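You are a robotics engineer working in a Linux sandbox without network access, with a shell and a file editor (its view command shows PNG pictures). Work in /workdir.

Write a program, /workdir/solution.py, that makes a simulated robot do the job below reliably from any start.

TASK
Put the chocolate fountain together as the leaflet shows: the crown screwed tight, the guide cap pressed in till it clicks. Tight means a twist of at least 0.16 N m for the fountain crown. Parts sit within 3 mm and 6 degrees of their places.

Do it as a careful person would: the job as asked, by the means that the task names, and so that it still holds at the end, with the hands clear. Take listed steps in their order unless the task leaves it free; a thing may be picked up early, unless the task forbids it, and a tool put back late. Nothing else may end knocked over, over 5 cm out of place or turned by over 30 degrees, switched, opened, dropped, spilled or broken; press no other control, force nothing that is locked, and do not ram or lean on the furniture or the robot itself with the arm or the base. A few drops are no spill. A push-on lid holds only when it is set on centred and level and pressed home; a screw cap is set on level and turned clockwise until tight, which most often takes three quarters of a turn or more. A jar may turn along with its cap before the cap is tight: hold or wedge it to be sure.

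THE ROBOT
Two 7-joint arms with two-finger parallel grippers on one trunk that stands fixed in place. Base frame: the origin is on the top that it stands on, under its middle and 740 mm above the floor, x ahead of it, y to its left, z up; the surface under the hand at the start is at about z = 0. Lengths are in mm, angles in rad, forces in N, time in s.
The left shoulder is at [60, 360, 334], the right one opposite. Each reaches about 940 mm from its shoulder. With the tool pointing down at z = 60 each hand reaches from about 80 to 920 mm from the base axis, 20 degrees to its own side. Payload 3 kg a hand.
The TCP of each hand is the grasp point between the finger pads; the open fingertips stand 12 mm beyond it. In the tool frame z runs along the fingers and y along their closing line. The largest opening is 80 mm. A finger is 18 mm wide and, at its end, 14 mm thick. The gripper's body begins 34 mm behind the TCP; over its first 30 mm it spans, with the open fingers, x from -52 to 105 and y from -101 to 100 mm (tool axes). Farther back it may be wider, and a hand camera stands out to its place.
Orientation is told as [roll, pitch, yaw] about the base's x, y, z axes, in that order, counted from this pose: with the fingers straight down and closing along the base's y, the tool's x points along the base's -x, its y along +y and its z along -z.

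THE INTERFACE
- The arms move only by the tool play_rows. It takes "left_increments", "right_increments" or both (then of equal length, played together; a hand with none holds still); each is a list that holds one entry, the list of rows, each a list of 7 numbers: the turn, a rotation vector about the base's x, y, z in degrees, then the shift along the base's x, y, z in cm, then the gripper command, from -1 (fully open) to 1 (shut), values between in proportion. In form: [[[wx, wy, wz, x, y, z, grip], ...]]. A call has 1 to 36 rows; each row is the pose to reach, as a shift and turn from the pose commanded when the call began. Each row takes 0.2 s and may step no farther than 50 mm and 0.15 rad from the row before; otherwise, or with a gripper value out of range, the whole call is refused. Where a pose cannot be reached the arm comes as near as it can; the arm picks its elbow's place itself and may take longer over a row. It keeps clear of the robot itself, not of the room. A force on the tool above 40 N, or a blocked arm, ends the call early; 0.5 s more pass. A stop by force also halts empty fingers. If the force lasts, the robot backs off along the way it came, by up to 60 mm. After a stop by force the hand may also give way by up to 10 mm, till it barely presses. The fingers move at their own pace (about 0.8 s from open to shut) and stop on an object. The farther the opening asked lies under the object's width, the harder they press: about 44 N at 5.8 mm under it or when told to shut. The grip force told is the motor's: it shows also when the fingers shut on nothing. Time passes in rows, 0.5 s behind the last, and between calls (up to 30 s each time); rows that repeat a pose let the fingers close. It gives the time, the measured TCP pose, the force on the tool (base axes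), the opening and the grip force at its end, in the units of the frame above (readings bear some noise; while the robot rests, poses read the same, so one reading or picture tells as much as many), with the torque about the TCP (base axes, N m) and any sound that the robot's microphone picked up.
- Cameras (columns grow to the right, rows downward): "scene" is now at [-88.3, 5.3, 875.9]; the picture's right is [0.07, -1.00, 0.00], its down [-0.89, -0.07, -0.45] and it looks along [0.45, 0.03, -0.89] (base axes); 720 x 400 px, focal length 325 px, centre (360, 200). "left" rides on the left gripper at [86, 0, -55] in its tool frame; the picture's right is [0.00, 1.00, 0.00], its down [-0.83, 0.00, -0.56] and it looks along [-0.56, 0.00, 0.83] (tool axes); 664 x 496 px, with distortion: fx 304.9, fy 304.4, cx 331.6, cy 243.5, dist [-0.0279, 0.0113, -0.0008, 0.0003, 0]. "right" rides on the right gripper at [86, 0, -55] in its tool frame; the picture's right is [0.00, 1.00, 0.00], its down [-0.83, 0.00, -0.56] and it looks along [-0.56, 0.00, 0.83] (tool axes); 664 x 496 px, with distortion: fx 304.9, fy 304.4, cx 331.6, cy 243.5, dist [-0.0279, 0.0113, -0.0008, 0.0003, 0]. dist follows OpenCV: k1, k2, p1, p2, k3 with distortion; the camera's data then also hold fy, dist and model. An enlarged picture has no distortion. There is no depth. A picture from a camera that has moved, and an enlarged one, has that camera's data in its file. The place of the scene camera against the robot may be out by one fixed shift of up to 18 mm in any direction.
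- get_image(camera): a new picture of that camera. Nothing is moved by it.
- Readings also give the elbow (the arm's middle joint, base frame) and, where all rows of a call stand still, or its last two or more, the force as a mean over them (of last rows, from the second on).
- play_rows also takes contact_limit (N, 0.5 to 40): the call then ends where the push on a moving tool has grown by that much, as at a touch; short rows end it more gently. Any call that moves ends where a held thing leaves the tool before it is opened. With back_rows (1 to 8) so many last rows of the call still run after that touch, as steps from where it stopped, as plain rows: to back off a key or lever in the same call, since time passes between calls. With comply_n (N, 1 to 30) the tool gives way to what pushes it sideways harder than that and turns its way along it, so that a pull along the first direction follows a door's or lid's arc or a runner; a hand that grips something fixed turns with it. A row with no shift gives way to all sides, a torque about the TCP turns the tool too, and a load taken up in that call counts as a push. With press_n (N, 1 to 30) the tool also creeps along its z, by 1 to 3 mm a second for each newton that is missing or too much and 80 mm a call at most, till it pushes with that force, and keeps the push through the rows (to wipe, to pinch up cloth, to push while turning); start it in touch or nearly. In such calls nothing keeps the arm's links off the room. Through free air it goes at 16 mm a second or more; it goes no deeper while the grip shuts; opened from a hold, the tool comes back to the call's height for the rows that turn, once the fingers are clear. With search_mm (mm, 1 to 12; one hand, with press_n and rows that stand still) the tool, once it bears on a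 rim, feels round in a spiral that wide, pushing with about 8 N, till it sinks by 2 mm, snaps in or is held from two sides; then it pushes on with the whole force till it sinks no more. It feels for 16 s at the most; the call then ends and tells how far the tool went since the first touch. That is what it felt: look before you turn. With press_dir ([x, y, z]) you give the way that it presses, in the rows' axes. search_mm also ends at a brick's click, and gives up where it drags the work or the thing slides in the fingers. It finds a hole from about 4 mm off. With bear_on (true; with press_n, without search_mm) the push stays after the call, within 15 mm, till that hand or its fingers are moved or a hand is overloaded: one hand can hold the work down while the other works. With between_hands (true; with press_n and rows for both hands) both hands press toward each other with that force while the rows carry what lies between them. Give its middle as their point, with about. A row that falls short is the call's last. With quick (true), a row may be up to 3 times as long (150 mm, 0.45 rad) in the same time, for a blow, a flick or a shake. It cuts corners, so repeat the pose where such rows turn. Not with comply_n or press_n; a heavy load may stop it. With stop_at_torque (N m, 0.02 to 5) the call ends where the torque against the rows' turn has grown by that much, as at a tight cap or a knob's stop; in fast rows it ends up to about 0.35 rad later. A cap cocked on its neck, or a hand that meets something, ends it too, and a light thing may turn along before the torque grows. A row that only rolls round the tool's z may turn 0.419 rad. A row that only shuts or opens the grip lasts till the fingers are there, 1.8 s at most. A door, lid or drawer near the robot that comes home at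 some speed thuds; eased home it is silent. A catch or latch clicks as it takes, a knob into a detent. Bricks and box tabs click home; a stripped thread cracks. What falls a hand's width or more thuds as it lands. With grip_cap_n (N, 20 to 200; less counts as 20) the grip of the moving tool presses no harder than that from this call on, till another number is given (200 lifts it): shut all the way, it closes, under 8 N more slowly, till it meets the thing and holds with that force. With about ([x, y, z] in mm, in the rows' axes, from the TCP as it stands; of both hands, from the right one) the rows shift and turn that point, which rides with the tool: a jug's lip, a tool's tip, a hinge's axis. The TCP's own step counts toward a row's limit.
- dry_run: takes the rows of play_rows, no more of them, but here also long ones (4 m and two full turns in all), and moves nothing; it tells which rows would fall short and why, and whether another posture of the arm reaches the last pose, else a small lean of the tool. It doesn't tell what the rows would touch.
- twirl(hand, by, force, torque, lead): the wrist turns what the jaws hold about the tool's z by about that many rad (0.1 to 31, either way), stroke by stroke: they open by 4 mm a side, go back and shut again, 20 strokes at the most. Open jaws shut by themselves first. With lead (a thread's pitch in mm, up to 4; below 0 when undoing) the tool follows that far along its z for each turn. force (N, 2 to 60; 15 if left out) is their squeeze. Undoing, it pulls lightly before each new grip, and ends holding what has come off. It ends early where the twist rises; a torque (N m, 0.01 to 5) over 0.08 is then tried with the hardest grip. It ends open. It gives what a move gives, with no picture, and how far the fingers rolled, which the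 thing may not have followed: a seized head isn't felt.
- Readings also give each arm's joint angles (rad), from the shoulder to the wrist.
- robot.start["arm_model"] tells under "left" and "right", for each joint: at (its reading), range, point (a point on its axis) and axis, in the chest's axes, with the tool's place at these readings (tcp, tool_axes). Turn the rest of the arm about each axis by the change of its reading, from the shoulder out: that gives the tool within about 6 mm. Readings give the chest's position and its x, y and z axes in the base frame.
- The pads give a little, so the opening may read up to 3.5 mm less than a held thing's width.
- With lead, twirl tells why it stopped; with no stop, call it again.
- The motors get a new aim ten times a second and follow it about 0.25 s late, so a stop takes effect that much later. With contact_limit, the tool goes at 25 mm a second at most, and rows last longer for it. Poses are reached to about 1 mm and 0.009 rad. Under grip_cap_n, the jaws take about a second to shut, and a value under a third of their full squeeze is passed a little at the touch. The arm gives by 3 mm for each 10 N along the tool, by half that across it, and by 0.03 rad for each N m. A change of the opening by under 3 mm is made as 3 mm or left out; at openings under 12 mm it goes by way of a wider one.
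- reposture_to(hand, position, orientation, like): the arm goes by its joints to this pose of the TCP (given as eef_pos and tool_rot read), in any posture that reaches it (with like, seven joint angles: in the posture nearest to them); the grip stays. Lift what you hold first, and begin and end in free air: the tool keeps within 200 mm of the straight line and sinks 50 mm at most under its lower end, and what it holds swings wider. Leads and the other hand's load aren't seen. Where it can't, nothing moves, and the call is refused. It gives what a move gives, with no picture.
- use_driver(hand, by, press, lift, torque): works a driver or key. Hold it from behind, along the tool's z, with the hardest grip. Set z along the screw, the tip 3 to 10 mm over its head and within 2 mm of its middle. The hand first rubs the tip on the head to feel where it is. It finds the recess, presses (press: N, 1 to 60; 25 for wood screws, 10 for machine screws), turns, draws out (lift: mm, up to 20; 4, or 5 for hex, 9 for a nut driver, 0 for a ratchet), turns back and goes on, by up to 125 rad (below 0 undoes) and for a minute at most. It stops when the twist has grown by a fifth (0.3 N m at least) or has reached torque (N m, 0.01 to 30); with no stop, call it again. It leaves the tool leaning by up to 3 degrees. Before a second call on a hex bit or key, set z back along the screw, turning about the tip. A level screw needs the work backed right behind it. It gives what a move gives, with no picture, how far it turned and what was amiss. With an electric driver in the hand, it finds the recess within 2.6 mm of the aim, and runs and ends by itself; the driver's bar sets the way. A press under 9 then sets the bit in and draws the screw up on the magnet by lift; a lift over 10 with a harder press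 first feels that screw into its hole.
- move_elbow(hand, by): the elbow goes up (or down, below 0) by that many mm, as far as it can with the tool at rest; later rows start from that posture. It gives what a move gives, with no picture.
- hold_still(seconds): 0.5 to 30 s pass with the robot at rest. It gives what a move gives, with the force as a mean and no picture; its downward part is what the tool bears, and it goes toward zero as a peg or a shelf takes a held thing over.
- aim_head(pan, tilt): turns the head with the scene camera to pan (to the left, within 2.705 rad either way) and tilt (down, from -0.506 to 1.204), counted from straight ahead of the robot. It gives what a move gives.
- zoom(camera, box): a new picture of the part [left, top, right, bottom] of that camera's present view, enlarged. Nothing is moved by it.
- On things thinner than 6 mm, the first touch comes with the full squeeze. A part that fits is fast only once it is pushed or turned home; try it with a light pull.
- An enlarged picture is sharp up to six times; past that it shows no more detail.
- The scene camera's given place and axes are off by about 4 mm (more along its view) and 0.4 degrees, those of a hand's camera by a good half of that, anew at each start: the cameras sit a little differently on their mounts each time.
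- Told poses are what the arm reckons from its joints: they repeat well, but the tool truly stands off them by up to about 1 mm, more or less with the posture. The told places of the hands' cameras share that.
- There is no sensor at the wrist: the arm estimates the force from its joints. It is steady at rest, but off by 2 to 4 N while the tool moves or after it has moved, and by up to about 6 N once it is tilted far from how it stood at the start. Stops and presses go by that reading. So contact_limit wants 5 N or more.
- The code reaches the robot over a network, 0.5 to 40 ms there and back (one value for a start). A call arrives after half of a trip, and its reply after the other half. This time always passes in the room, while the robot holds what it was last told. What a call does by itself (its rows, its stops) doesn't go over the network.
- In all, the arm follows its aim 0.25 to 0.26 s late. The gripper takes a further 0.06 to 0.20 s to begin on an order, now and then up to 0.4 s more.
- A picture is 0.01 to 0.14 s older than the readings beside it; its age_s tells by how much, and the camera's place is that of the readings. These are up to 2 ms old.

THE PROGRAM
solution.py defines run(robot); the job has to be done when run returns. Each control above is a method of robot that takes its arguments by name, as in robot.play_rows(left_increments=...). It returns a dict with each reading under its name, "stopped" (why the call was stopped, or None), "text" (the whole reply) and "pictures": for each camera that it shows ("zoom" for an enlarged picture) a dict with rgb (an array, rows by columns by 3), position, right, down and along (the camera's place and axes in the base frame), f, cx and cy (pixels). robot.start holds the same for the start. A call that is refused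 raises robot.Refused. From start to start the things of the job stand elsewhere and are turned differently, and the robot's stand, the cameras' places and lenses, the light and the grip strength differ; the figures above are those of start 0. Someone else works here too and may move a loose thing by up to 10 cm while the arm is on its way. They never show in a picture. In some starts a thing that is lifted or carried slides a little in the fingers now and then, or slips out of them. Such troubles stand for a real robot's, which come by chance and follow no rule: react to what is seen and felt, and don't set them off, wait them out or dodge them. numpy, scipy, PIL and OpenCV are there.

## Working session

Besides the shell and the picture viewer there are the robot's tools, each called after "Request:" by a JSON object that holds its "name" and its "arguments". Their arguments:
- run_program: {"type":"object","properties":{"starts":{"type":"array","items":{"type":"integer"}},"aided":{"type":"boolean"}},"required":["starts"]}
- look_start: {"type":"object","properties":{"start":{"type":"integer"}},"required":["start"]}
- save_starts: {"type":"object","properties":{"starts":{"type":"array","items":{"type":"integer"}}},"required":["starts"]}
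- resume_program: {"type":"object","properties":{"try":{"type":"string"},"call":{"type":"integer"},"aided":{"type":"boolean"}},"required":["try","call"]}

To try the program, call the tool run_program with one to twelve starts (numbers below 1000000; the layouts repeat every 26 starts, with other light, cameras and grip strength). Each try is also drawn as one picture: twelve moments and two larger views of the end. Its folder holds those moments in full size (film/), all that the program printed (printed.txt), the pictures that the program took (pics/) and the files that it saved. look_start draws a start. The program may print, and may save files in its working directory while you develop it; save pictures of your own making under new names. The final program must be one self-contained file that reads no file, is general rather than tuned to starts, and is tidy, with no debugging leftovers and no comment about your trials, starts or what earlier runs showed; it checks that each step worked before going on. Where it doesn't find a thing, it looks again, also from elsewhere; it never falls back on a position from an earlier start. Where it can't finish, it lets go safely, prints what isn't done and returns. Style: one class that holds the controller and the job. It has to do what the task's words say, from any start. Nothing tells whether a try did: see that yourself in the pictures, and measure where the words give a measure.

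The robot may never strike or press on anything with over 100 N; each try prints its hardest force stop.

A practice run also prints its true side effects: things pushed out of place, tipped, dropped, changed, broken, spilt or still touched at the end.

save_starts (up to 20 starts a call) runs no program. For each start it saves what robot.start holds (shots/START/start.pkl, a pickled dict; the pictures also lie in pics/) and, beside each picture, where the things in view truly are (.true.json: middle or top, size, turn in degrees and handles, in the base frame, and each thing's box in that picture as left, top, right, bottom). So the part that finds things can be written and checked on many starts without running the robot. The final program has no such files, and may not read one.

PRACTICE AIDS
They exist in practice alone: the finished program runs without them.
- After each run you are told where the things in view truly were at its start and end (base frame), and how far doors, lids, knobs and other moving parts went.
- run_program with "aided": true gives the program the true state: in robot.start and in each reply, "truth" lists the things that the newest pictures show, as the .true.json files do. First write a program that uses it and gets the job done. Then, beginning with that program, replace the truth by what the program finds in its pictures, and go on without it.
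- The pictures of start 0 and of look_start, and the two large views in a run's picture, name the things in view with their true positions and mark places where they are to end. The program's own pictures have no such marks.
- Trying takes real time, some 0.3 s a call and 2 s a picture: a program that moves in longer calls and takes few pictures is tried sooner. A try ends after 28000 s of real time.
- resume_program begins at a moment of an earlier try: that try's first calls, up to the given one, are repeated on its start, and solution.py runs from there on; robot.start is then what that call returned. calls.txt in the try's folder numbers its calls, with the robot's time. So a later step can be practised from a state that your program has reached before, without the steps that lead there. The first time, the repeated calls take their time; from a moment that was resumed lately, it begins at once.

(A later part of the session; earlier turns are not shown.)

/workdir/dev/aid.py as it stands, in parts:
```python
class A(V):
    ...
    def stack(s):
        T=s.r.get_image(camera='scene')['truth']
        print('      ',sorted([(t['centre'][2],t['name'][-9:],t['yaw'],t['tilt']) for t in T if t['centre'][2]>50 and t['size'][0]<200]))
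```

Request:
{"name": "run_program", "arguments": {"starts": [26,31,35,40,41,43,45,47,49,51], "aided": true}}

```text
start 26: the program crashed; ended at 5 s after 8 calls; force stops 0; side effects: none; picture: runs/020_start26/film.png
truly, at the start (base frame, mm): fountain base middle [441.0, -29.0, 55.0], turned 135.0 degrees; drive coupling middle [553.0, 68.0, 25.0], turned -145.0 degrees; white auger middle [539.0, -213.0, 77.0], turned 135.0 degrees; riser tube middle [670.0, -193.0, 86.0], turned -50.0 degrees; large tier middle [135.0, 162.0, 30.0], turned -96.0 degrees; black spacer middle [667.0, -367.0, 18.0], turned 53.0 degrees; middle tier middle [278.0, 42.0, 30.0], turned 135.0 degrees; black spacer middle [473.0, -197.0, 22.0], turned 114.0 degrees; small tier middle [401.0, 148.0, 30.0], turned 156.0 degrees; fountain crown middle [300.0, 205.0, 25.0], turned 135.0 degrees; guide cap middle [260.0, 257.0, 27.0], turned 61.0 degrees; fountain board middle [448.0, -22.0, 12.0], turned 135.0 degrees
truly, at the end (base frame, mm): fountain base middle [441.0, -29.0, 55.0], turned 135.0 degrees; drive coupling middle [553.0, 68.0, 25.0], turned -145.0 degrees; white auger middle [539.0, -213.0, 77.0], turned 135.0 degrees; riser tube middle [670.0, -193.0, 86.0], turned -50.0 degrees; large tier middle [135.0, 162.0, 30.0], turned -96.0 degrees; black spacer middle [667.0, -367.0, 18.0], turned 53.0 degrees; middle tier middle [278.0, 42.0, 30.0], turned 135.0 degrees; black spacer middle [473.0, -197.0, 22.0], turned 114.0 degrees; small tier middle [401.0, 148.0, 30.0], turned 156.0 degrees; fountain crown middle [300.0, 205.0, 25.0], turned 135.0 degrees; guide cap middle [260.0, 257.0, 27.0], turned 61.0 degrees; fountain leaflet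 middle [284.0, -295.0, 133.0], turned 140.0 degrees
Traceback (most recent call last):
  File "solution.py", line 109, in run
    B=[t for t in T.values() if 'board' in t['name']][0]; a=np.radians(B['yaw']); u=np.array([np.cos(a),np.sin(a)])
      ~~~~~~~~~~~~~~~~~~~~~~~~~~~~~~~~~~~~~~~~~~~~~~~^^^
IndexError: list index out of range

start 31: the program crashed; ended at 6 s after 8 calls; force stops 0; side effects: none; picture: runs/020_start31/film.png
truly, at the start (base frame, mm): fountain base middle [501.0, -14.0, 55.0], turned 91.0 degrees; drive coupling middle [627.0, -123.0, 25.0], turned 108.0 degrees; white auger middle [446.0, -216.0, 77.0], turned 91.0 degrees; riser tube middle [434.0, -388.0, 86.0], turned 159.0 degrees; large tier middle [424.0, 342.0, 30.0], turned 88.0 degrees; black spacer middle [417.0, -260.0, 22.0], turned -178.0 degrees; middle tier middle [654.0, 111.0, 30.0], turned -79.0 degrees; black spacer middle [377.0, -89.0, 22.0], turned 46.0 degrees; small tier middle [664.0, 247.0, 27.0], turned -125.0 degrees; fountain crown middle [561.0, 265.0, 25.0], turned 91.0 degrees; guide cap middle [464.0, 182.0, 27.0], turned -171.0 degrees; fountain board middle [511.0, -14.0, 12.0], turned 91.0 degrees; fountain leaflet middle [217.0, -1.0, 133.0], turned 84.0 degrees
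truly, at the end (base frame, mm): fountain base middle [501.0, -14.0, 55.0], turned 91.0 degrees; drive coupling middle [627.0, -123.0, 25.0], turned 108.0 degrees; white auger middle [446.0, -216.0, 77.0], turned 91.0 degrees; riser tube middle [434.0, -388.0, 86.0], turned 159.0 degrees; large tier middle [424.0, 342.0, 30.0], turned 88.0 degrees; black spacer middle [417.0, -260.0, 22.0], turned -178.0 degrees; middle tier middle [654.0, 111.0, 30.0], turned -79.0 degrees; black spacer middle [377.0, -89.0, 22.0], turned 46.0 degrees; small tier middle [664.0, 247.0, 27.0], turned -125.0 degrees; fountain crown middle [561.0, 265.0, 25.0], turned 91.0 degrees; guide cap middle [464.0, 182.0, 27.0], turned -171.0 degrees
Traceback (most recent call last):
  File "solution.py", line 109, in run
    B=[t for t in T.values() if 'board' in t['name']][0]; a=np.radians(B['yaw']); u=np.array([np.cos(a),np.sin(a)])
      ~~~~~~~~~~~~~~~~~~~~~~~~~~~~~~~~~~~~~~~~~~~~~~~^^^
IndexError: list index out of range

start 35: the program crashed; ended at 7 s after 8 calls; force stops 0; side effects: none; picture: runs/020_start35/film.png
truly, at the start (base frame, mm): fountain base middle [437.0, -47.0, 55.0], turned 94.0 degrees; drive coupling middle [578.0, -154.0, 25.0], turned -155.0 degrees; white auger middle [435.0, -230.0, 77.0], turned 90.0 degrees; riser tube middle [473.0, -333.0, 86.0], turned 69.0 degrees; large tier middle [408.0, 344.0, 30.0], turned -74.0 degrees; black spacer middle [617.0, -249.0, 22.0], turned -138.0 degrees; middle tier middle [654.0, 229.0, 30.0], turned 5.0 degrees; black spacer middle [490.0, -429.0, 18.0], turned 18.0 degrees; small tier middle [408.0, 119.0, 30.0], turned 49.0 degrees; fountain crown middle [545.0, 250.0, 25.0],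 turned 1.0 degrees; guide cap middle [545.0, 315.0, 27.0], turned 90.0 degrees; fountain board middle [505.0, -30.0, 12.0], turned 90.0 degrees; fountain leaflet middle [207.0, -36.0, 133.0], turned 91.0 degrees
truly, at the end (base frame, mm): fountain base middle [437.0, -47.0, 55.0], turned 94.0 degrees; drive coupling middle [578.0, -154.0, 25.0], turned -155.0 degrees; white auger middle [435.0, -230.0, 77.0], turned 90.0 degrees; riser tube middle [473.0, -333.0, 86.0], turned 69.0 degrees; large tier middle [408.0, 344.0, 30.0], turned -74.0 degrees; black spacer middle [617.0, -249.0, 22.0], turned -138.0 degrees; middle tier middle [654.0, 229.0, 30.0], turned 5.0 degrees; black spacer middle [490.0, -429.0, 18.0], turned 18.0 degrees; small tier middle [408.0, 119.0, 30.0], turned 49.0 degrees; fountain crown middle [545.0, 250.0, 25.0], turned 1.0 degrees; guide cap middle [545.0, 315.0, 27.0], turned 90.0 degrees
Traceback (most recent call last):
  File "solution.py", line 109, in run
    B=[t for t in T.values() if 'board' in t['name']][0]; a=np.radians(B['yaw']); u=np.array([np.cos(a),np.sin(a)])
      ~~~~~~~~~~~~~~~~~~~~~~~~~~~~~~~~~~~~~~~~~~~~~~~^^^
IndexError: list index out of range

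start 40: the program crashed; ended at 6 s after 8 calls; force stops 0; side effects: none; picture: runs/020_start40/film.png
truly, at the start (base frame, mm): fountain base middle [400.0, -18.0, 55.0], turned 45.0 degrees; drive coupling middle [351.0, -131.0, 25.0], turned 43.0 degrees; white auger middle [216.0, -117.0, 77.0], turned 45.0 degrees; riser tube middle [74.0, -170.0, 86.0], turned 21.0 degrees; large tier middle [603.0, 308.0, 30.0], turned -27.0 degrees; black spacer middle [288.0, -336.0, 22.0], turned 119.0 degrees; middle tier middle [470.0, 145.0, 30.0], turned 45.0 degrees; black spacer middle [202.0, -349.0, 22.0], turned 149.0 degrees; small tier middle [593.0, -41.0, 30.0], turned -147.0 degrees; fountain crown middle [633.0, 124.0, 25.0], turned 45.0 degrees; guide cap middle [573.0, 74.0, 27.0], turned 25.0 degrees; fountain board middle [407.0, -25.0, 12.0], turned 45.0 degrees
truly, at the end (base frame, mm): fountain base middle [400.0, -18.0, 55.0], turned 45.0 degrees; drive coupling middle [351.0, -131.0, 25.0], turned 43.0 degrees; white auger middle [216.0, -117.0, 77.0], turned 45.0 degrees; riser tube middle [74.0, -170.0, 86.0], turned 21.0 degrees; large tier middle [603.0, 308.0, 30.0], turned -27.0 degrees; black spacer middle [288.0, -336.0, 22.0], turned 119.0 degrees; middle tier middle [470.0, 145.0, 30.0], turned 45.0 degrees; black spacer middle [202.0, -349.0, 22.0], turned 149.0 degrees; small tier middle [593.0, -41.0, 30.0], turned -147.0 degrees; fountain crown middle [633.0, 124.0, 25.0], turned 45.0 degrees; guide cap middle [573.0, 74.0, 27.0], turned 25.0 degrees; fountain leaflet middle [223.0, 208.0, 133.0], turned 52.0 degrees
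Traceback (most recent call last):
  File "solution.py", line 109, in run
    B=[t for t in T.values() if 'board' in t['name']][0]; a=np.radians(B['yaw']); u=np.array([np.cos(a),np.sin(a)])
      ~~~~~~~~~~~~~~~~~~~~~~~~~~~~~~~~~~~~~~~~~~~~~~~^^^
IndexError: list index out of range

start 41: the program crashed; ended at 6 s after 8 calls; force stops 0; side effects: none; picture: runs/020_start41/film.png
truly, at the start (base frame, mm): fountain base middle [640.0, -268.0, 52.0], turned -177.0 degrees; drive coupling middle [619.0, -113.0, 25.0], turned 99.0 degrees; white auger middle [430.0, -226.0, 77.0], turned 91.0 degrees; riser tube middle [389.0, -368.0, 86.0], turned -33.0 degrees; large tier middle [466.0, 342.0, 30.0], turned 93.0 degrees; black spacer middle [558.0, -424.0, 18.0], turned -76.0 degrees; middle tier middle [393.0, 132.0, 30.0], turned -85.0 degrees; black spacer middle [473.0, -153.0, 22.0], turned -3.0 degrees; small tier middle [624.0, 69.0, 30.0], turned 163.0 degrees; fountain crown middle [522.0, 161.0, 25.0], turned 81.0 degrees; guide cap middle [562.0, 296.0, 27.0], turned -161.0 degrees; fountain board middle [497.0, -25.0, 12.0], turned 91.0 degrees; fountain leaflet middle [213.0, -80.0, 133.0], turned 88.0 degrees
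truly, at the end (base frame, mm): fountain base middle [640.0, -268.0, 52.0], turned -177.0 degrees; drive coupling middle [619.0, -113.0, 25.0], turned 99.0 degrees; white auger middle [430.0, -226.0, 77.0], turned 91.0 degrees; riser tube middle [389.0, -368.0, 86.0], turned -33.0 degrees; large tier middle [466.0, 342.0, 30.0], turned 93.0 degrees; black spacer middle [558.0, -424.0, 18.0], turned -76.0 degrees; middle tier middle [393.0, 132.0, 30.0], turned -85.0 degrees; black spacer middle [473.0, -153.0, 22.0], turned -3.0 degrees; small tier middle [624.0, 69.0, 30.0], turned 163.0 degrees; fountain crown middle [522.0, 161.0, 25.0], turned 81.0 degrees; guide cap middle [562.0, 296.0, 27.0], turned -161.0 degrees
Traceback (most recent call last):
  File "solution.py", line 109, in run
    B=[t for t in T.values() if 'board' in t['name']][0]; a=np.radians(B['yaw']); u=np.array([np.cos(a),np.sin(a)])
      ~~~~~~~~~~~~~~~~~~~~~~~~~~~~~~~~~~~~~~~~~~~~~~~^^^
IndexError: list index out of range

start 43: the program crashed; ended at 7 s after 8 calls; force stops 0; side effects: none; picture: runs/020_start43/film.png
truly, at the start (base frame, mm): fountain base middle [490.0, -17.0, 55.0], turned 89.0 degrees; drive coupling middle [605.0, -64.0, 25.0], turned -145.0 degrees; white auger middle [428.0, -217.0, 77.0], turned 89.0 degrees; riser tube middle [384.0, -342.0, 86.0], turned -177.0 degrees; large tier middle [438.0, 283.0, 30.0], turned 89.0 degrees; black spacer middle [422.0, -135.0, 22.0], turned -94.0 degrees; middle tier middle [637.0, 369.0, 25.0], turned -1.0 degrees; black spacer middle [609.0, -369.0, 22.0], turned -1.0 degrees; small tier middle [633.0, 122.0, 30.0], turned 13.0 degrees; fountain crown middle [558.0, 247.0, 25.0],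 turned 89.0 degrees; guide cap middle [490.0, 188.0, 27.0], turned -50.0 degrees; fountain board middle [500.0, -17.0, 12.0], turned 89.0 degrees; fountain leaflet middle [210.0, -62.0, 133.0], turned 92.0 degrees
truly, at the end (base frame, mm): fountain base middle [490.0, -17.0, 55.0], turned 89.0 degrees; drive coupling middle [605.0, -64.0, 25.0], turned -145.0 degrees; white auger middle [428.0, -217.0, 77.0], turned 89.0 degrees; riser tube middle [384.0, -342.0, 86.0], turned -177.0 degrees; large tier middle [438.0, 283.0, 30.0], turned 89.0 degrees; black spacer middle [422.0, -135.0, 22.0], turned -94.0 degrees; middle tier middle [637.0, 369.0, 25.0], turned -1.0 degrees; black spacer middle [609.0, -369.0, 22.0], turned -1.0 degrees; small tier middle [633.0, 122.0, 30.0], turned 13.0 degrees; fountain crown middle [558.0, 247.0, 25.0], turned 89.0 degrees; guide cap middle [490.0, 188.0, 27.0], turned -50.0 degrees
Traceback (most recent call last):
  File "solution.py", line 109, in run
    B=[t for t in T.values() if 'board' in t['name']][0]; a=np.radians(B['yaw']); u=np.array([np.cos(a),np.sin(a)])
      ~~~~~~~~~~~~~~~~~~~~~~~~~~~~~~~~~~~~~~~~~~~~~~~^^^
IndexError: list index out of range

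start 45: the program crashed; ended at 7 s after 8 calls; force stops 0; side effects: none; picture: runs/020_start45/film.png
truly, at the start (base frame, mm): fountain base middle [629.0, 122.0, 55.0], turned 172.0 degrees; drive coupling middle [598.0, -137.0, 25.0], turned 101.0 degrees; white auger middle [438.0, -205.0, 77.0], turned 89.0 degrees; riser tube middle [627.0, -236.0, 86.0], turned -67.0 degrees; large tier middle [446.0, 343.0, 30.0], turned 153.0 degrees; black spacer middle [603.0, -376.0, 22.0], turned 169.0 degrees; middle tier middle [487.0, -42.0, 30.0], turned -31.0 degrees; black spacer middle [363.0, -356.0, 22.0], turned -113.0 degrees; small tier middle [675.0, -52.0, 27.0], turned 116.0 degrees; fountain crown middle [575.0, 256.0, 25.0], turned 89.0 degrees; guide cap middle [562.0, 337.0, 27.0], turned 89.0 degrees; fountain board middle [513.0, -7.0, 12.0], turned 89.0 degrees; fountain leaflet middle [210.0, -76.0, 133.0], turned 91.0 degrees
truly, at the end (base frame, mm): fountain base middle [629.0, 122.0, 55.0], turned 172.0 degrees; drive coupling middle [598.0, -137.0, 25.0], turned 101.0 degrees; white auger middle [438.0, -205.0, 77.0], turned 89.0 degrees; riser tube middle [627.0, -236.0, 86.0], turned -67.0 degrees; large tier middle [446.0, 343.0, 30.0], turned 153.0 degrees; black spacer middle [603.0, -376.0, 22.0], turned 169.0 degrees; middle tier middle [487.0, -42.0, 30.0], turned -31.0 degrees; black spacer middle [363.0, -356.0, 22.0], turned -113.0 degrees; small tier middle [675.0, -52.0, 27.0], turned 116.0 degrees; fountain crown middle [575.0, 256.0, 25.0], turned 89.0 degrees; guide cap middle [562.0, 337.0, 27.0], turned 89.0 degrees
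Traceback (most recent call last):
  File "solution.py", line 109, in run
    B=[t for t in T.values() if 'board' in t['name']][0]; a=np.radians(B['yaw']); u=np.array([np.cos(a),np.sin(a)])
      ~~~~~~~~~~~~~~~~~~~~~~~~~~~~~~~~~~~~~~~~~~~~~~~^^^
IndexError: list index out of range

start 47: the program crashed; ended at 6 s after 8 calls; force stops 0; side effects: none; picture: runs/020_start47/film.png
truly, at the start (base frame, mm): fountain base middle [435.0, -7.0, 55.0], turned 142.0 degrees; drive coupling middle [573.0, 49.0, 25.0], turned 116.0 degrees; white auger middle [549.0, -202.0, 77.0], turned 136.0 degrees; riser tube middle [683.0, -41.0, 86.0], turned -14.0 degrees; large tier middle [146.0, 176.0, 30.0], turned -152.0 degrees; black spacer middle [785.0, -186.0, 22.0], turned -54.0 degrees; middle tier middle [282.0, 47.0, 30.0], turned 136.0 degrees; black spacer middle [521.0, -273.0, 22.0], turned 22.0 degrees; small tier middle [417.0, 226.0, 30.0], turned -75.0 degrees; fountain crown middle [300.0, 210.0, 25.0], turned 136.0 degrees; guide cap middle [317.0, 141.0, 27.0], turned 53.0 degrees; fountain board middle [453.0, -13.0, 12.0], turned 136.0 degrees; fountain leaflet middle [306.0, -308.0, 133.0], turned 146.0 degrees
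truly, at the end (base frame, mm): fountain base middle [435.0, -7.0, 55.0], turned 142.0 degrees; drive coupling middle [573.0, 49.0, 25.0], turned 116.0 degrees; white auger middle [549.0, -202.0, 77.0], turned 136.0 degrees; riser tube middle [683.0, -41.0, 86.0], turned -14.0 degrees; large tier middle [146.0, 176.0, 30.0], turned -152.0 degrees; black spacer middle [785.0, -186.0, 22.0], turned -54.0 degrees; middle tier middle [282.0, 47.0, 30.0], turned 136.0 degrees; black spacer middle [521.0, -273.0, 22.0], turned 22.0 degrees; small tier middle [417.0, 226.0, 30.0], turned -75.0 degrees; fountain crown middle [300.0, 210.0, 25.0], turned 136.0 degrees; guide cap middle [317.0, 141.0, 27.0], turned 53.0 degrees; fountain leaflet middle [306.0, -308.0, 133.0], turned 146.0 degrees
Traceback (most recent call last):
  File "solution.py", line 109, in run
    B=[t for t in T.values() if 'board' in t['name']][0]; a=np.radians(B['yaw']); u=np.array([np.cos(a),np.sin(a)])
      ~~~~~~~~~~~~~~~~~~~~~~~~~~~~~~~~~~~~~~~~~~~~~~~^^^
IndexError: list index out of range

start 49: the program crashed; ended at 6 s after 8 calls; force stops 0; side effects: none; picture: runs/020_start49/film.png
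truly, at the start (base frame, mm): fountain base middle [441.0, -97.0, 55.0], turned -94.0 degrees; drive coupling middle [606.0, -156.0, 25.0], turned -112.0 degrees; white auger middle [440.0, -229.0, 77.0], turned 91.0 degrees; riser tube middle [496.0, -300.0, 86.0], turned 54.0 degrees; large tier middle [455.0, 324.0, 30.0], turned 4.0 degrees; black spacer middle [667.0, -209.0, 19.0], turned -53.0 degrees; middle tier middle [392.0, 105.0, 30.0], turned 2.0 degrees; black spacer middle [436.0, -403.0, 22.0], turned 25.0 degrees; small tier middle [523.0, 96.0, 30.0], turned -143.0 degrees; fountain crown middle [559.0, 238.0, 25.0], turned 91.0 degrees; guide cap middle [561.0, 334.0, 27.0], turned 63.0 degrees; fountain board middle [507.0, -28.0, 12.0], turned 91.0 degrees; fountain leaflet middle [185.0, -52.0, 133.0], turned 85.0 degrees
truly, at the end (base frame, mm): fountain base middle [441.0, -97.0, 55.0], turned -94.0 degrees; drive coupling middle [606.0, -156.0, 25.0], turned -112.0 degrees; white auger middle [440.0, -229.0, 77.0], turned 91.0 degrees; riser tube middle [496.0, -300.0, 86.0], turned 54.0 degrees; large tier middle [455.0, 324.0, 30.0], turned 4.0 degrees; black spacer middle [667.0, -209.0, 19.0], turned -53.0 degrees; middle tier middle [392.0, 105.0, 30.0], turned 2.0 degrees; black spacer middle [436.0, -403.0, 22.0], turned 25.0 degrees; small tier middle [523.0, 96.0, 30.0], turned -143.0 degrees; fountain crown middle [559.0, 238.0, 25.0], turned 91.0 degrees; guide cap middle [561.0, 334.0, 27.0], turned 63.0 degrees
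Traceback (most recent call last):
  File "solution.py", line 109, in run
    B=[t for t in T.values() if 'board' in t['name']][0]; a=np.radians(B['yaw']); u=np.array([np.cos(a),np.sin(a)])
      ~~~~~~~~~~~~~~~~~~~~~~~~~~~~~~~~~~~~~~~~~~~~~~~^^^
IndexError: list index out of range

start 51: the program crashed; ended at 6 s after 8 calls; force stops 0; side effects: none; picture: runs/020_start51/film.png
truly, at the start (base frame, mm): fountain base middle [495.0, -83.0, 55.0], turned -115.0 degrees; drive coupling middle [630.0, -170.0, 25.0], turned -78.0 degrees; white auger middle [446.0, -235.0, 77.0], turned 90.0 degrees; riser tube middle [446.0, -384.0, 86.0], turned -69.0 degrees; large tier middle [428.0, 280.0, 30.0], turned 99.0 degrees; black spacer middle [510.0, -274.0, 22.0], turned 179.0 degrees; middle tier middle [675.0, 158.0, 28.0], turned 23.0 degrees; black spacer middle [630.0, -380.0, 22.0], turned -150.0 degrees; small tier middle [457.0, 137.0, 30.0], turned 153.0 degrees; fountain crown middle [556.0, 257.0, 25.0], turned -31.0 degrees; guide cap middle [547.0, 332.0, 27.0], turned 23.0 degrees; fountain board middle [516.0, -36.0, 12.0], turned 90.0 degrees
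truly, at the end (base frame, mm): fountain base middle [495.0, -83.0, 55.0], turned -115.0 degrees; drive coupling middle [630.0, -170.0, 25.0], turned -78.0 degrees; white auger middle [446.0, -235.0, 77.0], turned 90.0 degrees; riser tube middle [446.0, -384.0, 86.0], turned -69.0 degrees; large tier middle [428.0, 280.0, 30.0], turned 99.0 degrees; black spacer middle [510.0, -274.0, 22.0], turned 179.0 degrees; middle tier middle [675.0, 158.0, 28.0], turned 23.0 degrees; black spacer middle [630.0, -380.0, 22.0], turned -150.0 degrees; small tier middle [457.0, 137.0, 30.0], turned 153.0 degrees; fountain crown middle [556.0, 257.0, 25.0], turned -31.0 degrees; guide cap middle [547.0, 332.0, 27.0], turned 23.0 degrees
Traceback (most recent call last):
  File "solution.py", line 109, in run
    B=[t for t in T.values() if 'board' in t['name']][0]; a=np.radians(B['yaw']); u=np.array([np.cos(a),np.sin(a)])
      ~~~~~~~~~~~~~~~~~~~~~~~~~~~~~~~~~~~~~~~~~~~~~~~^^^
IndexError: list index out of range
```

```bash
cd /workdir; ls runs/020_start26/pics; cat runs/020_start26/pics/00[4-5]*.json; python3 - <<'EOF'
import cv2,glob,numpy as np
out=[]
for s in (26,41):
    f=sorted(glob.glob(f'/workdir/runs/020_start{s}/pics/*zoom.png')); I=[cv2.imread(x) for x in f]
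    out.append(np.vstack([np.hstack(I[:2]),np.hstack(I[2:])]))
cv2.imwrite('/workdir/tmp/s.png',np.vstack(out))
EOF
```

```text
000_left.json
000_left.png
000_right.json
000_right.png
000_scene.json
000_scene.png
005_scene.json
005_scene.png
006_zoom.json
006_zoom.png
007_zoom.json
007_zoom.png
008_zoom.json
008_zoom.png
009_zoom.json
009_zoom.png
{"position": [-84.1, 0.1, 879.5], "right": [0.0018, -1.0, 0.0], "down": [-0.8684, -0.0016, -0.4959], "along": [0.4959, 0.0009, -0.8684], "f": 245.7, "cx": 360.0, "cy": 200.0, "age_s": 0.116}
```

View /workdir/tmp/s.png

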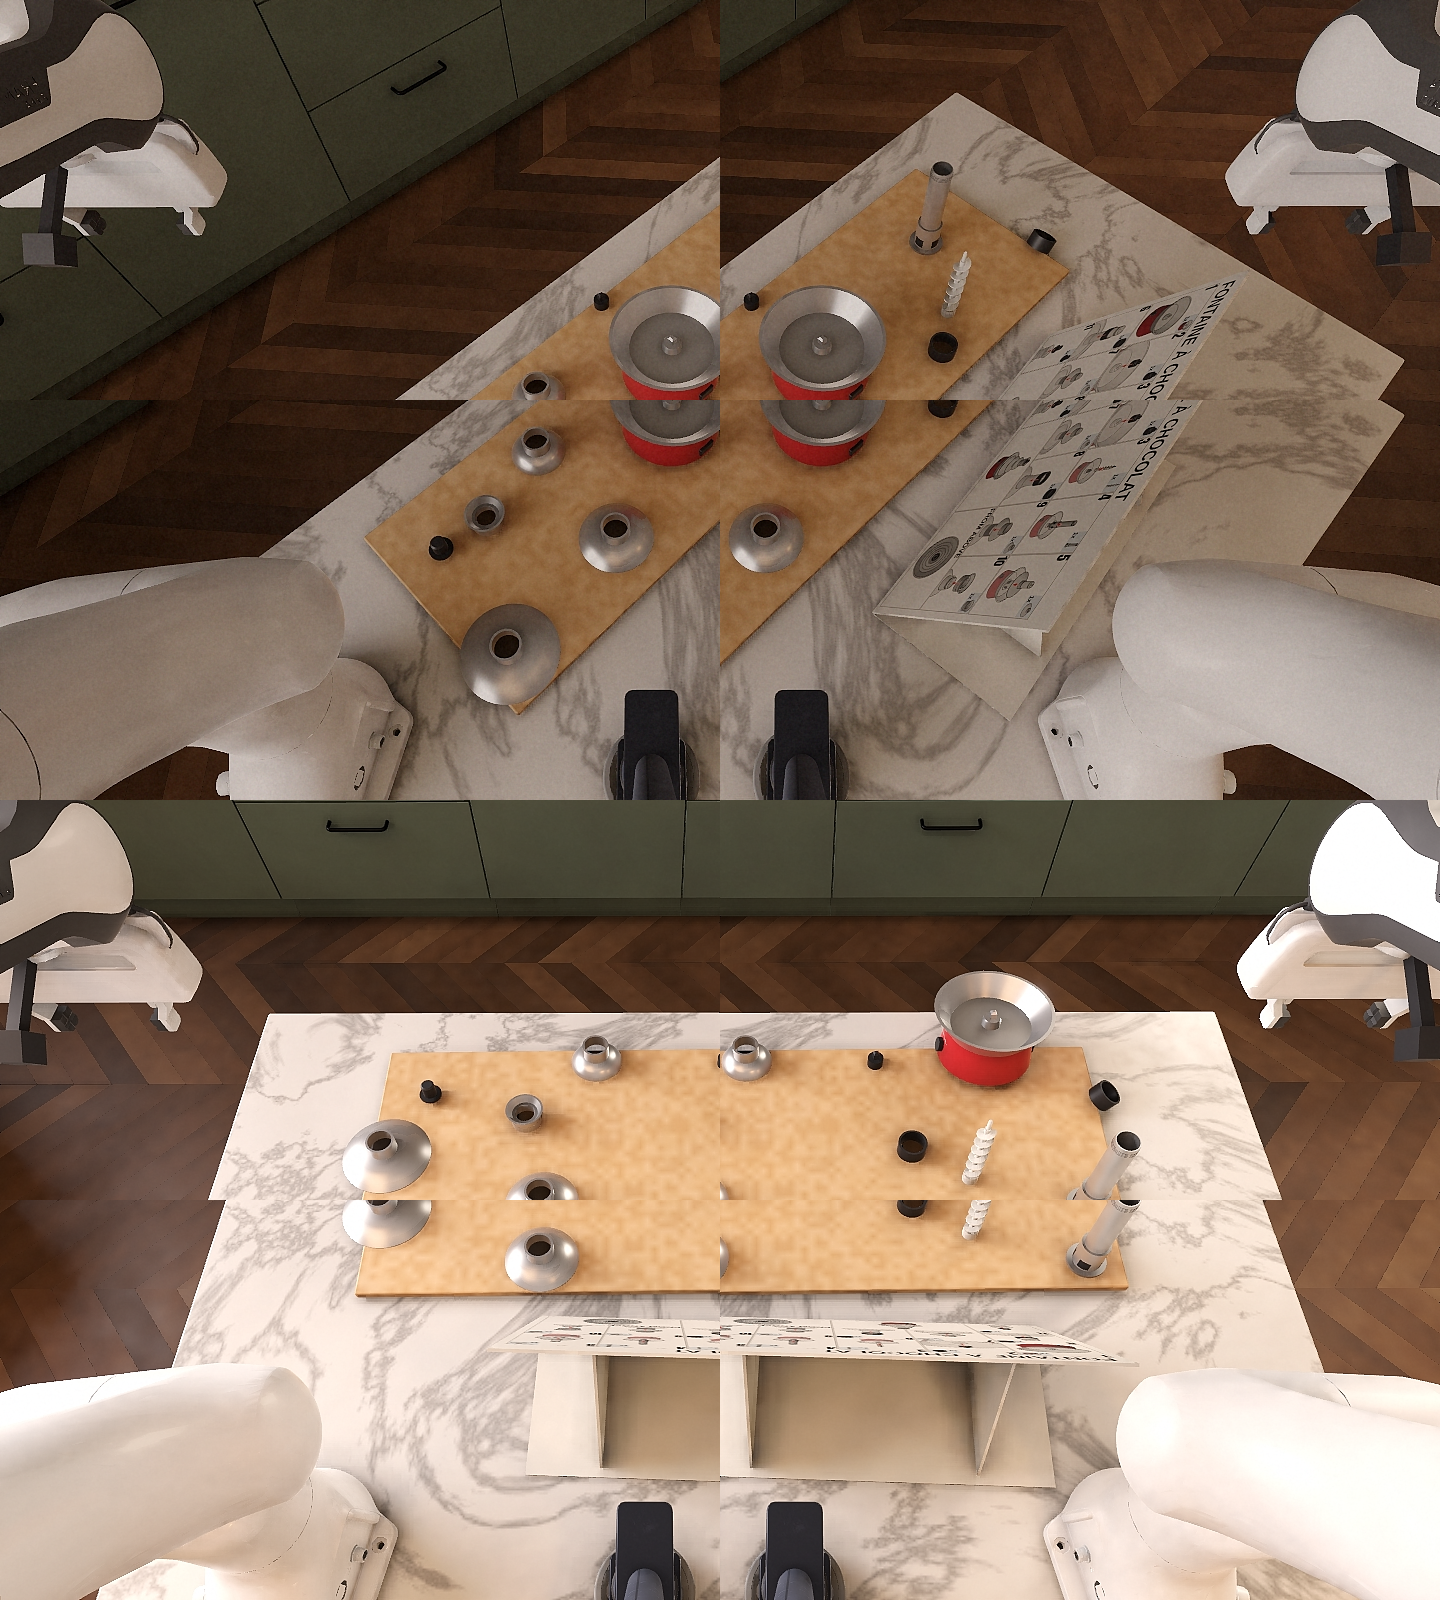

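```bash
mkdir -p /workdir/src; cd /workdir; cat > src/a_geometry.py <<'EOF'
"""Puts the chocolate fountain together with two arms.

Every part is a turned shape. It is found by matching its outline to the edges in a picture: from
the head camera to learn roughly where it is, then from the hand's camera before it is taken,
while it is held and before it is fitted. Touch tells when it is home. Units are mm, rad and N.
"""
from types import SimpleNamespace as Record

import cv2
import numpy as np
from scipy.spatial.transform import Rotation

X, Y, Z = np.eye(3)


# ---------------------------------------------------------------- poses (4 x 4 matrices)

def pose(place=(0, 0, 0), turn=(0, 0, 0)):
    """The pose at a place, turned by a rotation vector."""
    matrix = np.eye(4)
    matrix[:3, :3] = cv2.Rodrigues(np.array(turn, float))[0]
    matrix[:3, 3] = place
    return matrix


def apply(matrix, points):
    return np.asarray(points, float) @ matrix[:3, :3].T + matrix[:3, 3]


def moved(matrix, shift=(0, 0, 0), turn=(0, 0, 0), about=None):
    """A pose turned about a point (its own origin by default), then shifted, in base axes."""
    about = matrix[:3, 3] if about is None else np.asarray(about, float)
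    return pose(about + shift, turn) @ pose(-about) @ matrix


def turn_between(start, end):
    return Rotation.from_matrix(end[:3, :3] @ start[:3, :3].T).as_rotvec()


def swing(start, end):
    """The shortest turn that takes one unit vector to another."""
    axis = np.cross(start, end)
    size = np.linalg.norm(axis)
    return axis / size * np.arctan2(size, start @ end) if size > 1e-9 else np.pi * X * (start @ end < 0)


def angle(first, second):
    return float(np.linalg.norm(swing(first, second)))


def heading(vector):
    return float(np.arctan2(vector[1], vector[0]))


def wrap(value, period=2 * np.pi):
    return (value + period / 2) % period - period / 2


def unit(vectors):
    return vectors / np.maximum(np.linalg.norm(vectors, axis=-1, keepdims=True), 1e-9)


def grid(reach, step, first=X, second=Y):
    """Shifts that cover a square in the plane of two directions."""
    ticks = np.arange(-round(reach / step), round(reach / step) + 1) * step
    return (ticks[:, None, None] * first + ticks[None, :, None] * second).reshape(-1, 3)

EOF
cat > src/b_shapes.py <<'EOF'

# ---------------------------------------------------------------- shapes
# An edge sample is a row of: point, direction, the normals of its two faces, and 1 if it is sharp.

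def edge_rows(points, directions, first, second, sharp=True):
    columns = [np.broadcast_to(c, np.shape(points)) for c in (points, directions, first, second)]
    return np.column_stack(columns + [np.full(len(points), float(sharp))])


def straight_edge(start, end, first, second, spacing=1.0):
    start, end = np.array(start, float), np.array(end, float)
    count = max(2, int(np.linalg.norm(end - start) / spacing))
    points = start + (np.arange(count)[:, None] + 0.5) / count * (end - start)
    return edge_rows(points, unit(end - start), first, second)


def round_about_z(angles):
    """Outward and forward directions along a circle."""
    cos, sin = np.cos(angles), np.sin(angles)
    return np.column_stack([cos, sin, 0 * cos]), np.column_stack([-sin, cos, 0 * cos])


def square_post(foot, shoulder, top):
    """Edges of an 8 mm square drive post with a tapered tip."""
    rows = []
    for out, side in zip(*round_about_z(np.arange(4) * np.pi / 2)):
        slope = [unit(d * (top - shoulder) + 2 * Z) for d in (out, side)]
        corner, tip = 4 * (out + side), 2 * (out + side) + top * Z
        rows += [straight_edge(corner + foot * Z, corner + shoulder * Z, out, side, 0.5),
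                 straight_edge(corner + shoulder * Z, tip, *slope, 0.5),
                 straight_edge(corner + shoulder * Z, corner - 8 * side + shoulder * Z, out, slope[0], 0.5),
                 straight_edge(tip, tip - 4 * side, slope[0], Z, 0.5)]
    return np.vstack(rows)


def screw_flight(radius, core, foot, top, pitch, thickness):
    """Edges of the auger's flight. Its upper end points along x."""
    angles = -np.arange(0, (top - foot) / pitch * 2 * np.pi, 1 / radius)
    out, forward = round_about_z(angles)
    rim = radius * out + (top + angles * pitch / (2 * np.pi))[:, None] * Z
    along = unit(forward * radius + Z * pitch / (2 * np.pi))
    seen_from = np.where(angles[:, None] > -2 * np.pi, Z, unit(out + 0.2 * Z))
    return np.vstack([edge_rows(rim, along, out, seen_from), edge_rows(rim - thickness * Z, along, out, -Z),
                      straight_edge((core, 0, top), (radius, 0, top), Y, Z, 0.2)])


def turned(name, profile, extra=None, **facts):
    """A shape turned from a profile of (radius, height) points that has its material on the left."""
    profile = np.array(profile, float)
    faces = np.hstack([profile[:-1], profile[1:]])
    normals = unit(np.diff(profile, axis=0)[:, ::-1] * (1, -1))
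    rows = [] if extra is None else [extra]
    for (radius, height), before, after in zip(profile, np.roll(normals, 1, axis=0), normals):
        if radius > 0:
            out, forward = round_about_z(np.linspace(0, 2 * np.pi, int(2 * np.pi * radius), endpoint=False))
            rows.append(edge_rows(radius * out + height * Z, forward, before[0] * out + before[1] * Z,
                                  after[0] * out + after[1] * Z, before @ after < 0.8))
    return Record(name=name, faces=faces, normals=normals, edges=np.vstack(rows),
                  radius=profile[:, 0].max(), height=profile[:, 1].max(), **facts)


def rod(radius, length):
    return turned("rod", [(0, 0), (radius, 0), (radius, length), (0, length)])

EOF
cat > src/d_vision.py <<'EOF'

# ---------------------------------------------------------------- seeing

def hidden(shape, points, eye):
    """Which points (in the shape's frame) the shape hides from the eye."""
    ray = eye - points
    (r0, z0, r1, z1), (nr, nz) = shape.faces.T, shape.normals.T
    level = nr * r0 + nz * z0 - nz * points[:, 2:]
    slope = nz * ray[:, 2:]
    pp, pr, rr = ((a[:, :2] * b[:, :2]).sum(1, keepdims=True) for a, b in ((points, points), (points, ray), (ray, ray)))
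    a, b, c = nr ** 2 * rr - slope ** 2, nr ** 2 * pr + level * slope, nr ** 2 * pp - level ** 2
    root = np.sqrt(np.maximum(b * b - a * c, 0))
    t = (np.stack([root, -root]) - b) / np.where(abs(a) < 1e-9, 1e-9, a)
    r = np.sqrt(np.maximum(pp + 2 * pr * t + rr * t * t, 0)) - r0
    z = points[:, 2:] + ray[:, 2:] * t - z0
    share = (r * (r1 - r0) + z * (z1 - z0)) / ((r1 - r0) ** 2 + (z1 - z0) ** 2)
    return ((t > 0) & (t < 1) & (share >= 0) & (share <= 1) & (abs(nr * r + nz * z) < 0.01)).any((0, 2))


def flanks(shape, eye):
    """Edge samples where the line of sight grazes the turned faces."""
    rows = [np.zeros((0, 13))]
    for (r0, z0, r1, z1), (nr, nz) in zip(shape.faces, shape.normals):
        cosine = (r0 - nz * (eye[2] - z0) / nr) / (np.hypot(*eye[:2]) + 1e-6) if nr > 0.01 else 2
        if abs(cosine) < 1:
            for out in round_about_z(heading(eye) + np.arccos(cosine) * np.array([1, -1]))[0]:
                normal, toward = nr * out + nz * Z, 0.01 * unit(eye - r0 * out - z0 * Z)
                rows.append(straight_edge(r0 * out + z0 * Z, r1 * out + z1 * Z, normal + toward, normal - toward))
    return np.vstack(rows)


def project(view, points):
    local = (points - view.eye) @ view.axes
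    return local[..., :2] / np.maximum(local[..., 2:], 1) * view.focal + view.centre


def in_picture(view, pixels, margin=4):
    return ((pixels > margin) & (pixels < np.array(view.rgb.shape[1::-1]) - 1 - margin)).all(-1)


def outline(view, shape, where, count, cropped=True):
    """About so many visible edge samples of a shape: points, pixels, outward normals, weights."""
    eye = apply(np.linalg.inv(where), view.eye)
    rows = np.vstack([shape.edges, flanks(shape, eye)])
    first, second = (((eye - rows[:, :3]) * rows[:, k:k + 3]).sum(1) > 0 for k in (6, 9))
    rows = np.column_stack([rows, first != second])[(first != second) | (first & (rows[:, 12] > 0))]
    if cropped:
        rows = rows[in_picture(view, project(view, apply(where, rows[:, :3])))]
    rows = rows[np.unique(np.linspace(0, len(rows), 2 * count, endpoint=False).astype(int))] if len(rows) else rows
    outward = unit(rows[:, 6:9] + rows[:, 9:12])
    lifted = apply(where, rows[:, :3] + 0.2 * outward)
    free = np.ones(len(rows), bool)
    for solid, at in [(shape, where)] + (view.solids if cropped else []):
        inverse = np.linalg.inv(at)
        free[free] = ~hidden(solid, apply(inverse, lifted[free]), apply(inverse, view.eye))
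    rows, points = rows[free], apply(where, rows[free, :3])
    pixels = project(view, points)
    normals = unit(project(view, apply(where, rows[:, :3] + 0.1 * rows[:, 3:6])) - pixels)[:, ::-1] * (1, -1)
    normals *= np.where(((project(view, lifted[free]) - pixels) * normals).sum(1) < 0, -1, 1)[:, None]
    return Record(points=points, pixels=pixels, normals=normals, rim=rows[:, 13] > 0,
                  weights=np.where(rows[:, 13] > 0, 1.0, shape.creases))


def edge_field(view, shrink):
    """Per pixel of a reduced picture: twice the direction across the edge there, as a complex number."""
    shrink = max(1, int(round(shrink)))
    if shrink not in view.fields:
        size = np.array(view.rgb.shape[1::-1]) // shrink
        small = cv2.resize(view.rgb[:size[1] * shrink, :size[0] * shrink], tuple(size), interpolation=cv2.INTER_AREA)
        small = cv2.GaussianBlur(small, (0, 0), 0.7)
        dx, dy = (cv2.Sobel(small, cv2.CV_32F, *order, scale=1 / 8) for order in ((1, 0), (0, 1)))
        xx, yy, xy = ((a * b).sum(2) for a, b in ((dx, dx), (dy, dy), (dx, dy)))
        field = (xx - yy + 2j * xy) / (xx + yy + EDGE_FLOOR ** 2)
        view.fields[shrink] = np.pad(field[1:-1, 1:-1], 1).astype(np.complex64)
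    return view.fields[shrink], shrink


def scan(view, shape, where, shifts, step, count=70, cropped=True):
    """How well (-1 to 1) the outline matches the picture for each shift of a pose."""
    seen = outline(view, shape, where, count, cropped)
    if len(seen.points) < 10:
        return np.zeros(len(shifts))
    field, shrink = edge_field(view, 0.6 * step * view.focal / np.linalg.norm(seen.points.mean(0) - view.eye))
    points, shifts = (np.float32(p @ view.axes) for p in (seen.points - view.eye, shifts))
    scale = np.float32(view.focal / shrink) / np.maximum(points[:, 2] + shifts[:, 2:], 1)
    column, row = (np.clip((points[:, k] + shifts[:, k:k + 1]) * scale + np.float32((view.centre[k] + 0.5) / shrink),
                           0, field.shape[1 - k] - 1).astype(np.int32) for k in (0, 1))
    wanted = np.complex64((seen.normals @ (1, -1j)) ** 2 * seen.weights / seen.weights.sum())
    return (field.ravel()[row * field.shape[1] + column] @ wanted).real


def nearest_edges(view, seen, reach):
    """For each sample: how many pixels along its normal the likeliest edge lies, and how clear it is."""
    blur = 1 if reach < 8 else 2 if reach < 20 else 3
    if blur not in view.blurred:
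        view.blurred[blur] = cv2.GaussianBlur(view.rgb, (0, 0), 0.7 * blur)
    stride = 0.5 * blur
    offsets = np.arange(-int(reach / stride) - 2, int(reach / stride) + 3) * stride
    sideways = np.array([-3, -1, 1, 3])[:, None, None, None] * (seen.normals[:, None, ::-1] * (1, -1))
    spots = np.float32(seen.pixels[:, None] + offsets[:, None] * seen.normals[:, None] + sideways)
    colours = cv2.remap(view.blurred[blur], spots.reshape(-1, len(offsets), 2), None, cv2.INTER_CUBIC,
                        borderMode=cv2.BORDER_REPLICATE).reshape(4, -1, len(offsets), 3).mean(0)
    contrast = np.linalg.norm(colours[:, 2:] - colours[:, :-2], axis=2)
    before, peak, after = contrast[:, :-2], contrast[:, 1:-1], contrast[:, 2:]
    offsets = offsets[2:-2] + stride * np.clip((after - before) / np.maximum(4 * peak - 2 * before - 2 * after, 1e-6), -1, 1)
    clear = (peak >= before) * (peak > after) * peak ** 2 / (peak ** 2 + EDGE_FLOOR ** 2)
    best = np.argmax(clear * peak ** 0.3 * np.exp(-(offsets / reach) ** 2), axis=1)[:, None]
    return np.take_along_axis(offsets, best, 1)[:, 0], np.take_along_axis(clear, best, 1)[:, 0]


def refine(views, shape, where, doubt, reach=2.0):
    """Pulls a pose onto the edges. The doubt of the start is (sideways, height, tilt, yaw)."""
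    start, pivot = where, (0, 0, shape.height / 2)
    stiffness = np.diag(np.array(doubt, float)[[0, 0, 1, 2, 2, 3]] ** -2)
    for width in np.geomspace(reach, 0.3, 6).repeat(2):
        centre, axes = apply(where, pivot), where[:3, :3]
        normal = stiffness.copy()
        pull = stiffness @ np.hstack([(apply(start, pivot) - centre) @ axes, turn_between(where, start) @ axes])
        hits = total = 0
        for view in views:
            seen = outline(view, shape, where, 220)
            if len(seen.points) < 10:
                continue
            local = (seen.points - view.eye) @ view.axes
            pixel = np.median(local[:, 2]) / view.focal
            offsets, clear = nearest_edges(view, seen, max(2.0, 1.5 * width / pixel))
            slant = -(seen.normals * local[:, :2]).sum(1, keepdims=True) / local[:, 2:]
            across = np.hstack([seen.normals, slant]) @ view.axes.T * (view.focal * pixel / local[:, 2:])
            rates = np.hstack([across @ axes, np.cross(seen.points - centre, across) @ axes])
            errors, spread = offsets * pixel, max(0.5 * width, 0.8 * pixel)
            weights = seen.weights * clear / (1 + (errors / spread) ** 2) ** 2 * 40 / seen.weights.sum() / spread ** 2
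            normal += rates.T @ (rates * weights[:, None])
            pull += rates.T @ (errors * weights)
            hits += seen.weights @ (clear * (abs(errors) < max(0.3, 1.2 * pixel)))
            total += seen.weights.sum()
        step = np.linalg.solve(normal, pull)
        where = moved(where, axes @ step[:3], axes @ step[3:], centre)
    return Record(pose=where, match=hits / max(total, 30))

EOF
cat > src/c_parts.py <<'EOF'

EDGE_FLOOR = 3.0


def tier(name, radius):
    dome = [(18 + (radius - 18) * share, height) for share, height in ((1, 0), (0.8, 6.5), (0.45, 13), (0, 17))]
    return turned(name, dome + [(18, 35), (15.5, 35), (15.5, 15), (radius - 2, 0), (radius, 0)], creases=0.8)


BASE = turned("base", [(0, 0), (60, 0), (62, 3), (55, 52), (62, 56), (80.5, 86), (76, 86), (52, 60), (12.3, 60), (12.3, 69.5), (11, 72), (0, 72)],
              square_post(72, 80, 84), creases=0.8)
COUPLING = turned("drive coupling", [(0, 0), (11, 0), (11, 14), (0, 14)], square_post(14, 22, 26), creases=0.3)
AUGER = turned("auger", [(0, 0), (10, 0), (10, 16), (4.5, 16), (4.5, 112), (3, 112), (3, 128), (1.5, 130), (0, 130)],
               screw_flight(11, 4.5, 18, 107, 16, 2), creases=0.4)
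TUBE = turned("riser tube", [(13, 0), (25, 0), (25, 4), (17.5, 4), (17.5, 44), (15, 44), (15, 144), (14, 148), (13, 148), (13, 0)], creases=0.8)
LARGE, MIDDLE, SMALL = tier("large tier", 58), tier("middle tier", 47), tier("small tier", 36)
SPACER = turned("spacer", [(16.5, 0), (19, 0), (19, 20), (16.5, 20), (15.5, 18), (15.5, 2), (16.5, 0)], creases=0.3)
CROWN = turned("crown", [(16, 0), (19, 0), (19, 18), (25, 26), (22.5, 26), (17.5, 17), (13.5, 17), (12.5, 15), (12.5, 9), (16, 9), (16, 0)], creases=0.8)
CAP = turned("guide cap", [(0, 0), (11, 0), (12.3, 2), (12.3, 6), (15, 6), (15, 9), (9, 9), (9, 27), (7, 29), (0, 29)], creases=0.3)
EOF
cat > dev/vz.py <<'EOF'
import json,glob,sys,time
exec(open('/workdir/src/a_geometry.py').read()+open('/workdir/src/b_shapes.py').read()+open('/workdir/src/c_parts.py').read()+open('/workdir/src/d_vision.py').read())
def load(path):
    path=path[:-4] if path.endswith('.png') else path
    j=json.load(open(path+'.json')); rgb=cv2.imread(path+'.png')[:,:,::-1]
    return Record(rgb=np.float32(rgb),eye=np.array(j['position']),axes=np.column_stack([j['right'],j['down'],j['along']]),focal=j['f'],centre=np.array([j['cx'],j['cy']])-0.5,solids=[],fields={},blurred={},path=path)
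def truth(s):
    T={}
    for f in glob.glob(f'/workdir/shots/{s%26}/pics/*.true.json'):
        j=json.load(open(f)); L=j if isinstance(j,list) else j['things']
        for t in L: T[(t['name'],tuple(t['centre']))]=t
    return list(T.values())
NAMES={'base':BASE,'coupling':COUPLING,'auger':AUGER,'tube':TUBE,'large':LARGE,'middle':MIDDLE,'small':SMALL,'spacer':SPACER,'crown':CROWN,'cap':CAP}
def draw(view,items,gamma=0.8,scale=1,n=300):
    im=np.ascontiguousarray((255*(view.rgb[:,:,::-1]/255)**gamma).astype(np.uint8))
    if scale!=1: im=cv2.resize(im,None,fx=scale,fy=scale,interpolation=cv2.INTER_CUBIC)
    for shape,where in items:
        o=outline(view,shape,where,n)
        for p,r in zip(o.pixels,o.rim): cv2.circle(im,tuple(int(x) for x in np.round(((p+0.5)*scale-0.5)*16)),12,(0,255,0) if r else (255,0,255),-1,cv2.LINE_AA,4)
    return im
def sheet(ims,cols,out='/workdir/tmp/s.png',scale=1):
    h=max(i.shape[0] for i in ims); w=max(i.shape[1] for i in ims)
    ims=[np.pad(i,((0,h-i.shape[0]),(0,w-i.shape[1]),(0,0))) for i in ims]
    while len(ims)%cols: ims.append(ims[0]*0)
    im=np.vstack([np.hstack(ims[r:r+cols]) for r in range(0,len(ims),cols)])
    cv2.imwrite(out,cv2.resize(im,None,fx=scale,fy=scale,interpolation=cv2.INTER_AREA) if scale!=1 else im)
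EOF
cat > dev/t1.py <<'EOF'
exec(open('/workdir/dev/vz.py').read())
T=truth(20); D='/workdir/runs/005_start20/pics/%03d_zoom'
sets={'base':[5,29,30,40,42],'coupling':[10,35],'auger':[15,40,41,42],'tube':[20,47,48,49],'spacer':[24,54],'large':[62,76],'middle':[81],'small':[86],'crown':[67,91],'cap':[71,96]}
ims=[]
for n in sys.argv[1:]:
    t=[t for t in T if n in t['name']][0]; sh=NAMES[n]
    for k in sets[n]:
        v=load(D%k); w=pose([*t['centre'][:2],12],Z*np.radians(t['yaw']+(180 if n=='auger' else 0)))
        sh_=grid(6,0.5); t0=time.time(); sc=scan(v,sh,w,sh_,0.5); w=moved(w,sh_[sc.argmax()]); t1=time.time()
        r=refine([v],sh,w,(3,2,0.01,0.1))
        print(n,k,'scan %.2f %.2fs'%(sc.max(),t1-t0),'match %.2f %.2fs'%(r.match,time.time()-t1),np.round(r.pose[:3,3]-[*t['centre'][:2],12],2),np.round(np.degrees(r.pose[:2,2]),2),round(np.degrees(heading(r.pose[:3,0]))))
        ims.append(draw(v,[(sh,r.pose)])[::-1,::-1])
sheet(ims,3)
EOF
python3 dev/t1.py base auger
```

```text
base 5 scan 0.71 0.01s match 0.92 0.04s [-2.   -3.17  1.45] [0.05 0.05] 90
base 29 scan 0.43 0.00s match 0.62 0.06s [-2.27 -3.44 -0.25] [0.06 0.07] 90
base 30 scan 0.60 0.02s match 0.74 0.04s [-1.56 -3.44 -0.54] [-0.02  0.1 ] 90
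base 40 scan 0.65 0.02s match 0.58 0.04s [ 3.04 -0.35 -0.66] [-0.1  -0.26] 90
base 42 scan 0.44 0.02s match 0.56 0.04s [ 3.32 -0.25 -0.51] [-0.02 -0.24] 87
auger 15 scan 0.19 0.01s match 0.24 0.04s [ 1.65 -5.32 -0.32] [-0.28  0.09] -91
auger 40 scan 0.24 0.02s match 0.50 0.04s [ 4.48  0.34 -0.46] [ 0.04 -0.05] -90
auger 41 scan 0.37 0.01s match 0.52 0.05s [ 1.17 -3.5   0.93] [0.25 0.39] -92
auger 42 scan 0.27 0.01s match 0.49 0.04s [6.21 2.13 0.54] [-0.01  0.07] -84
```

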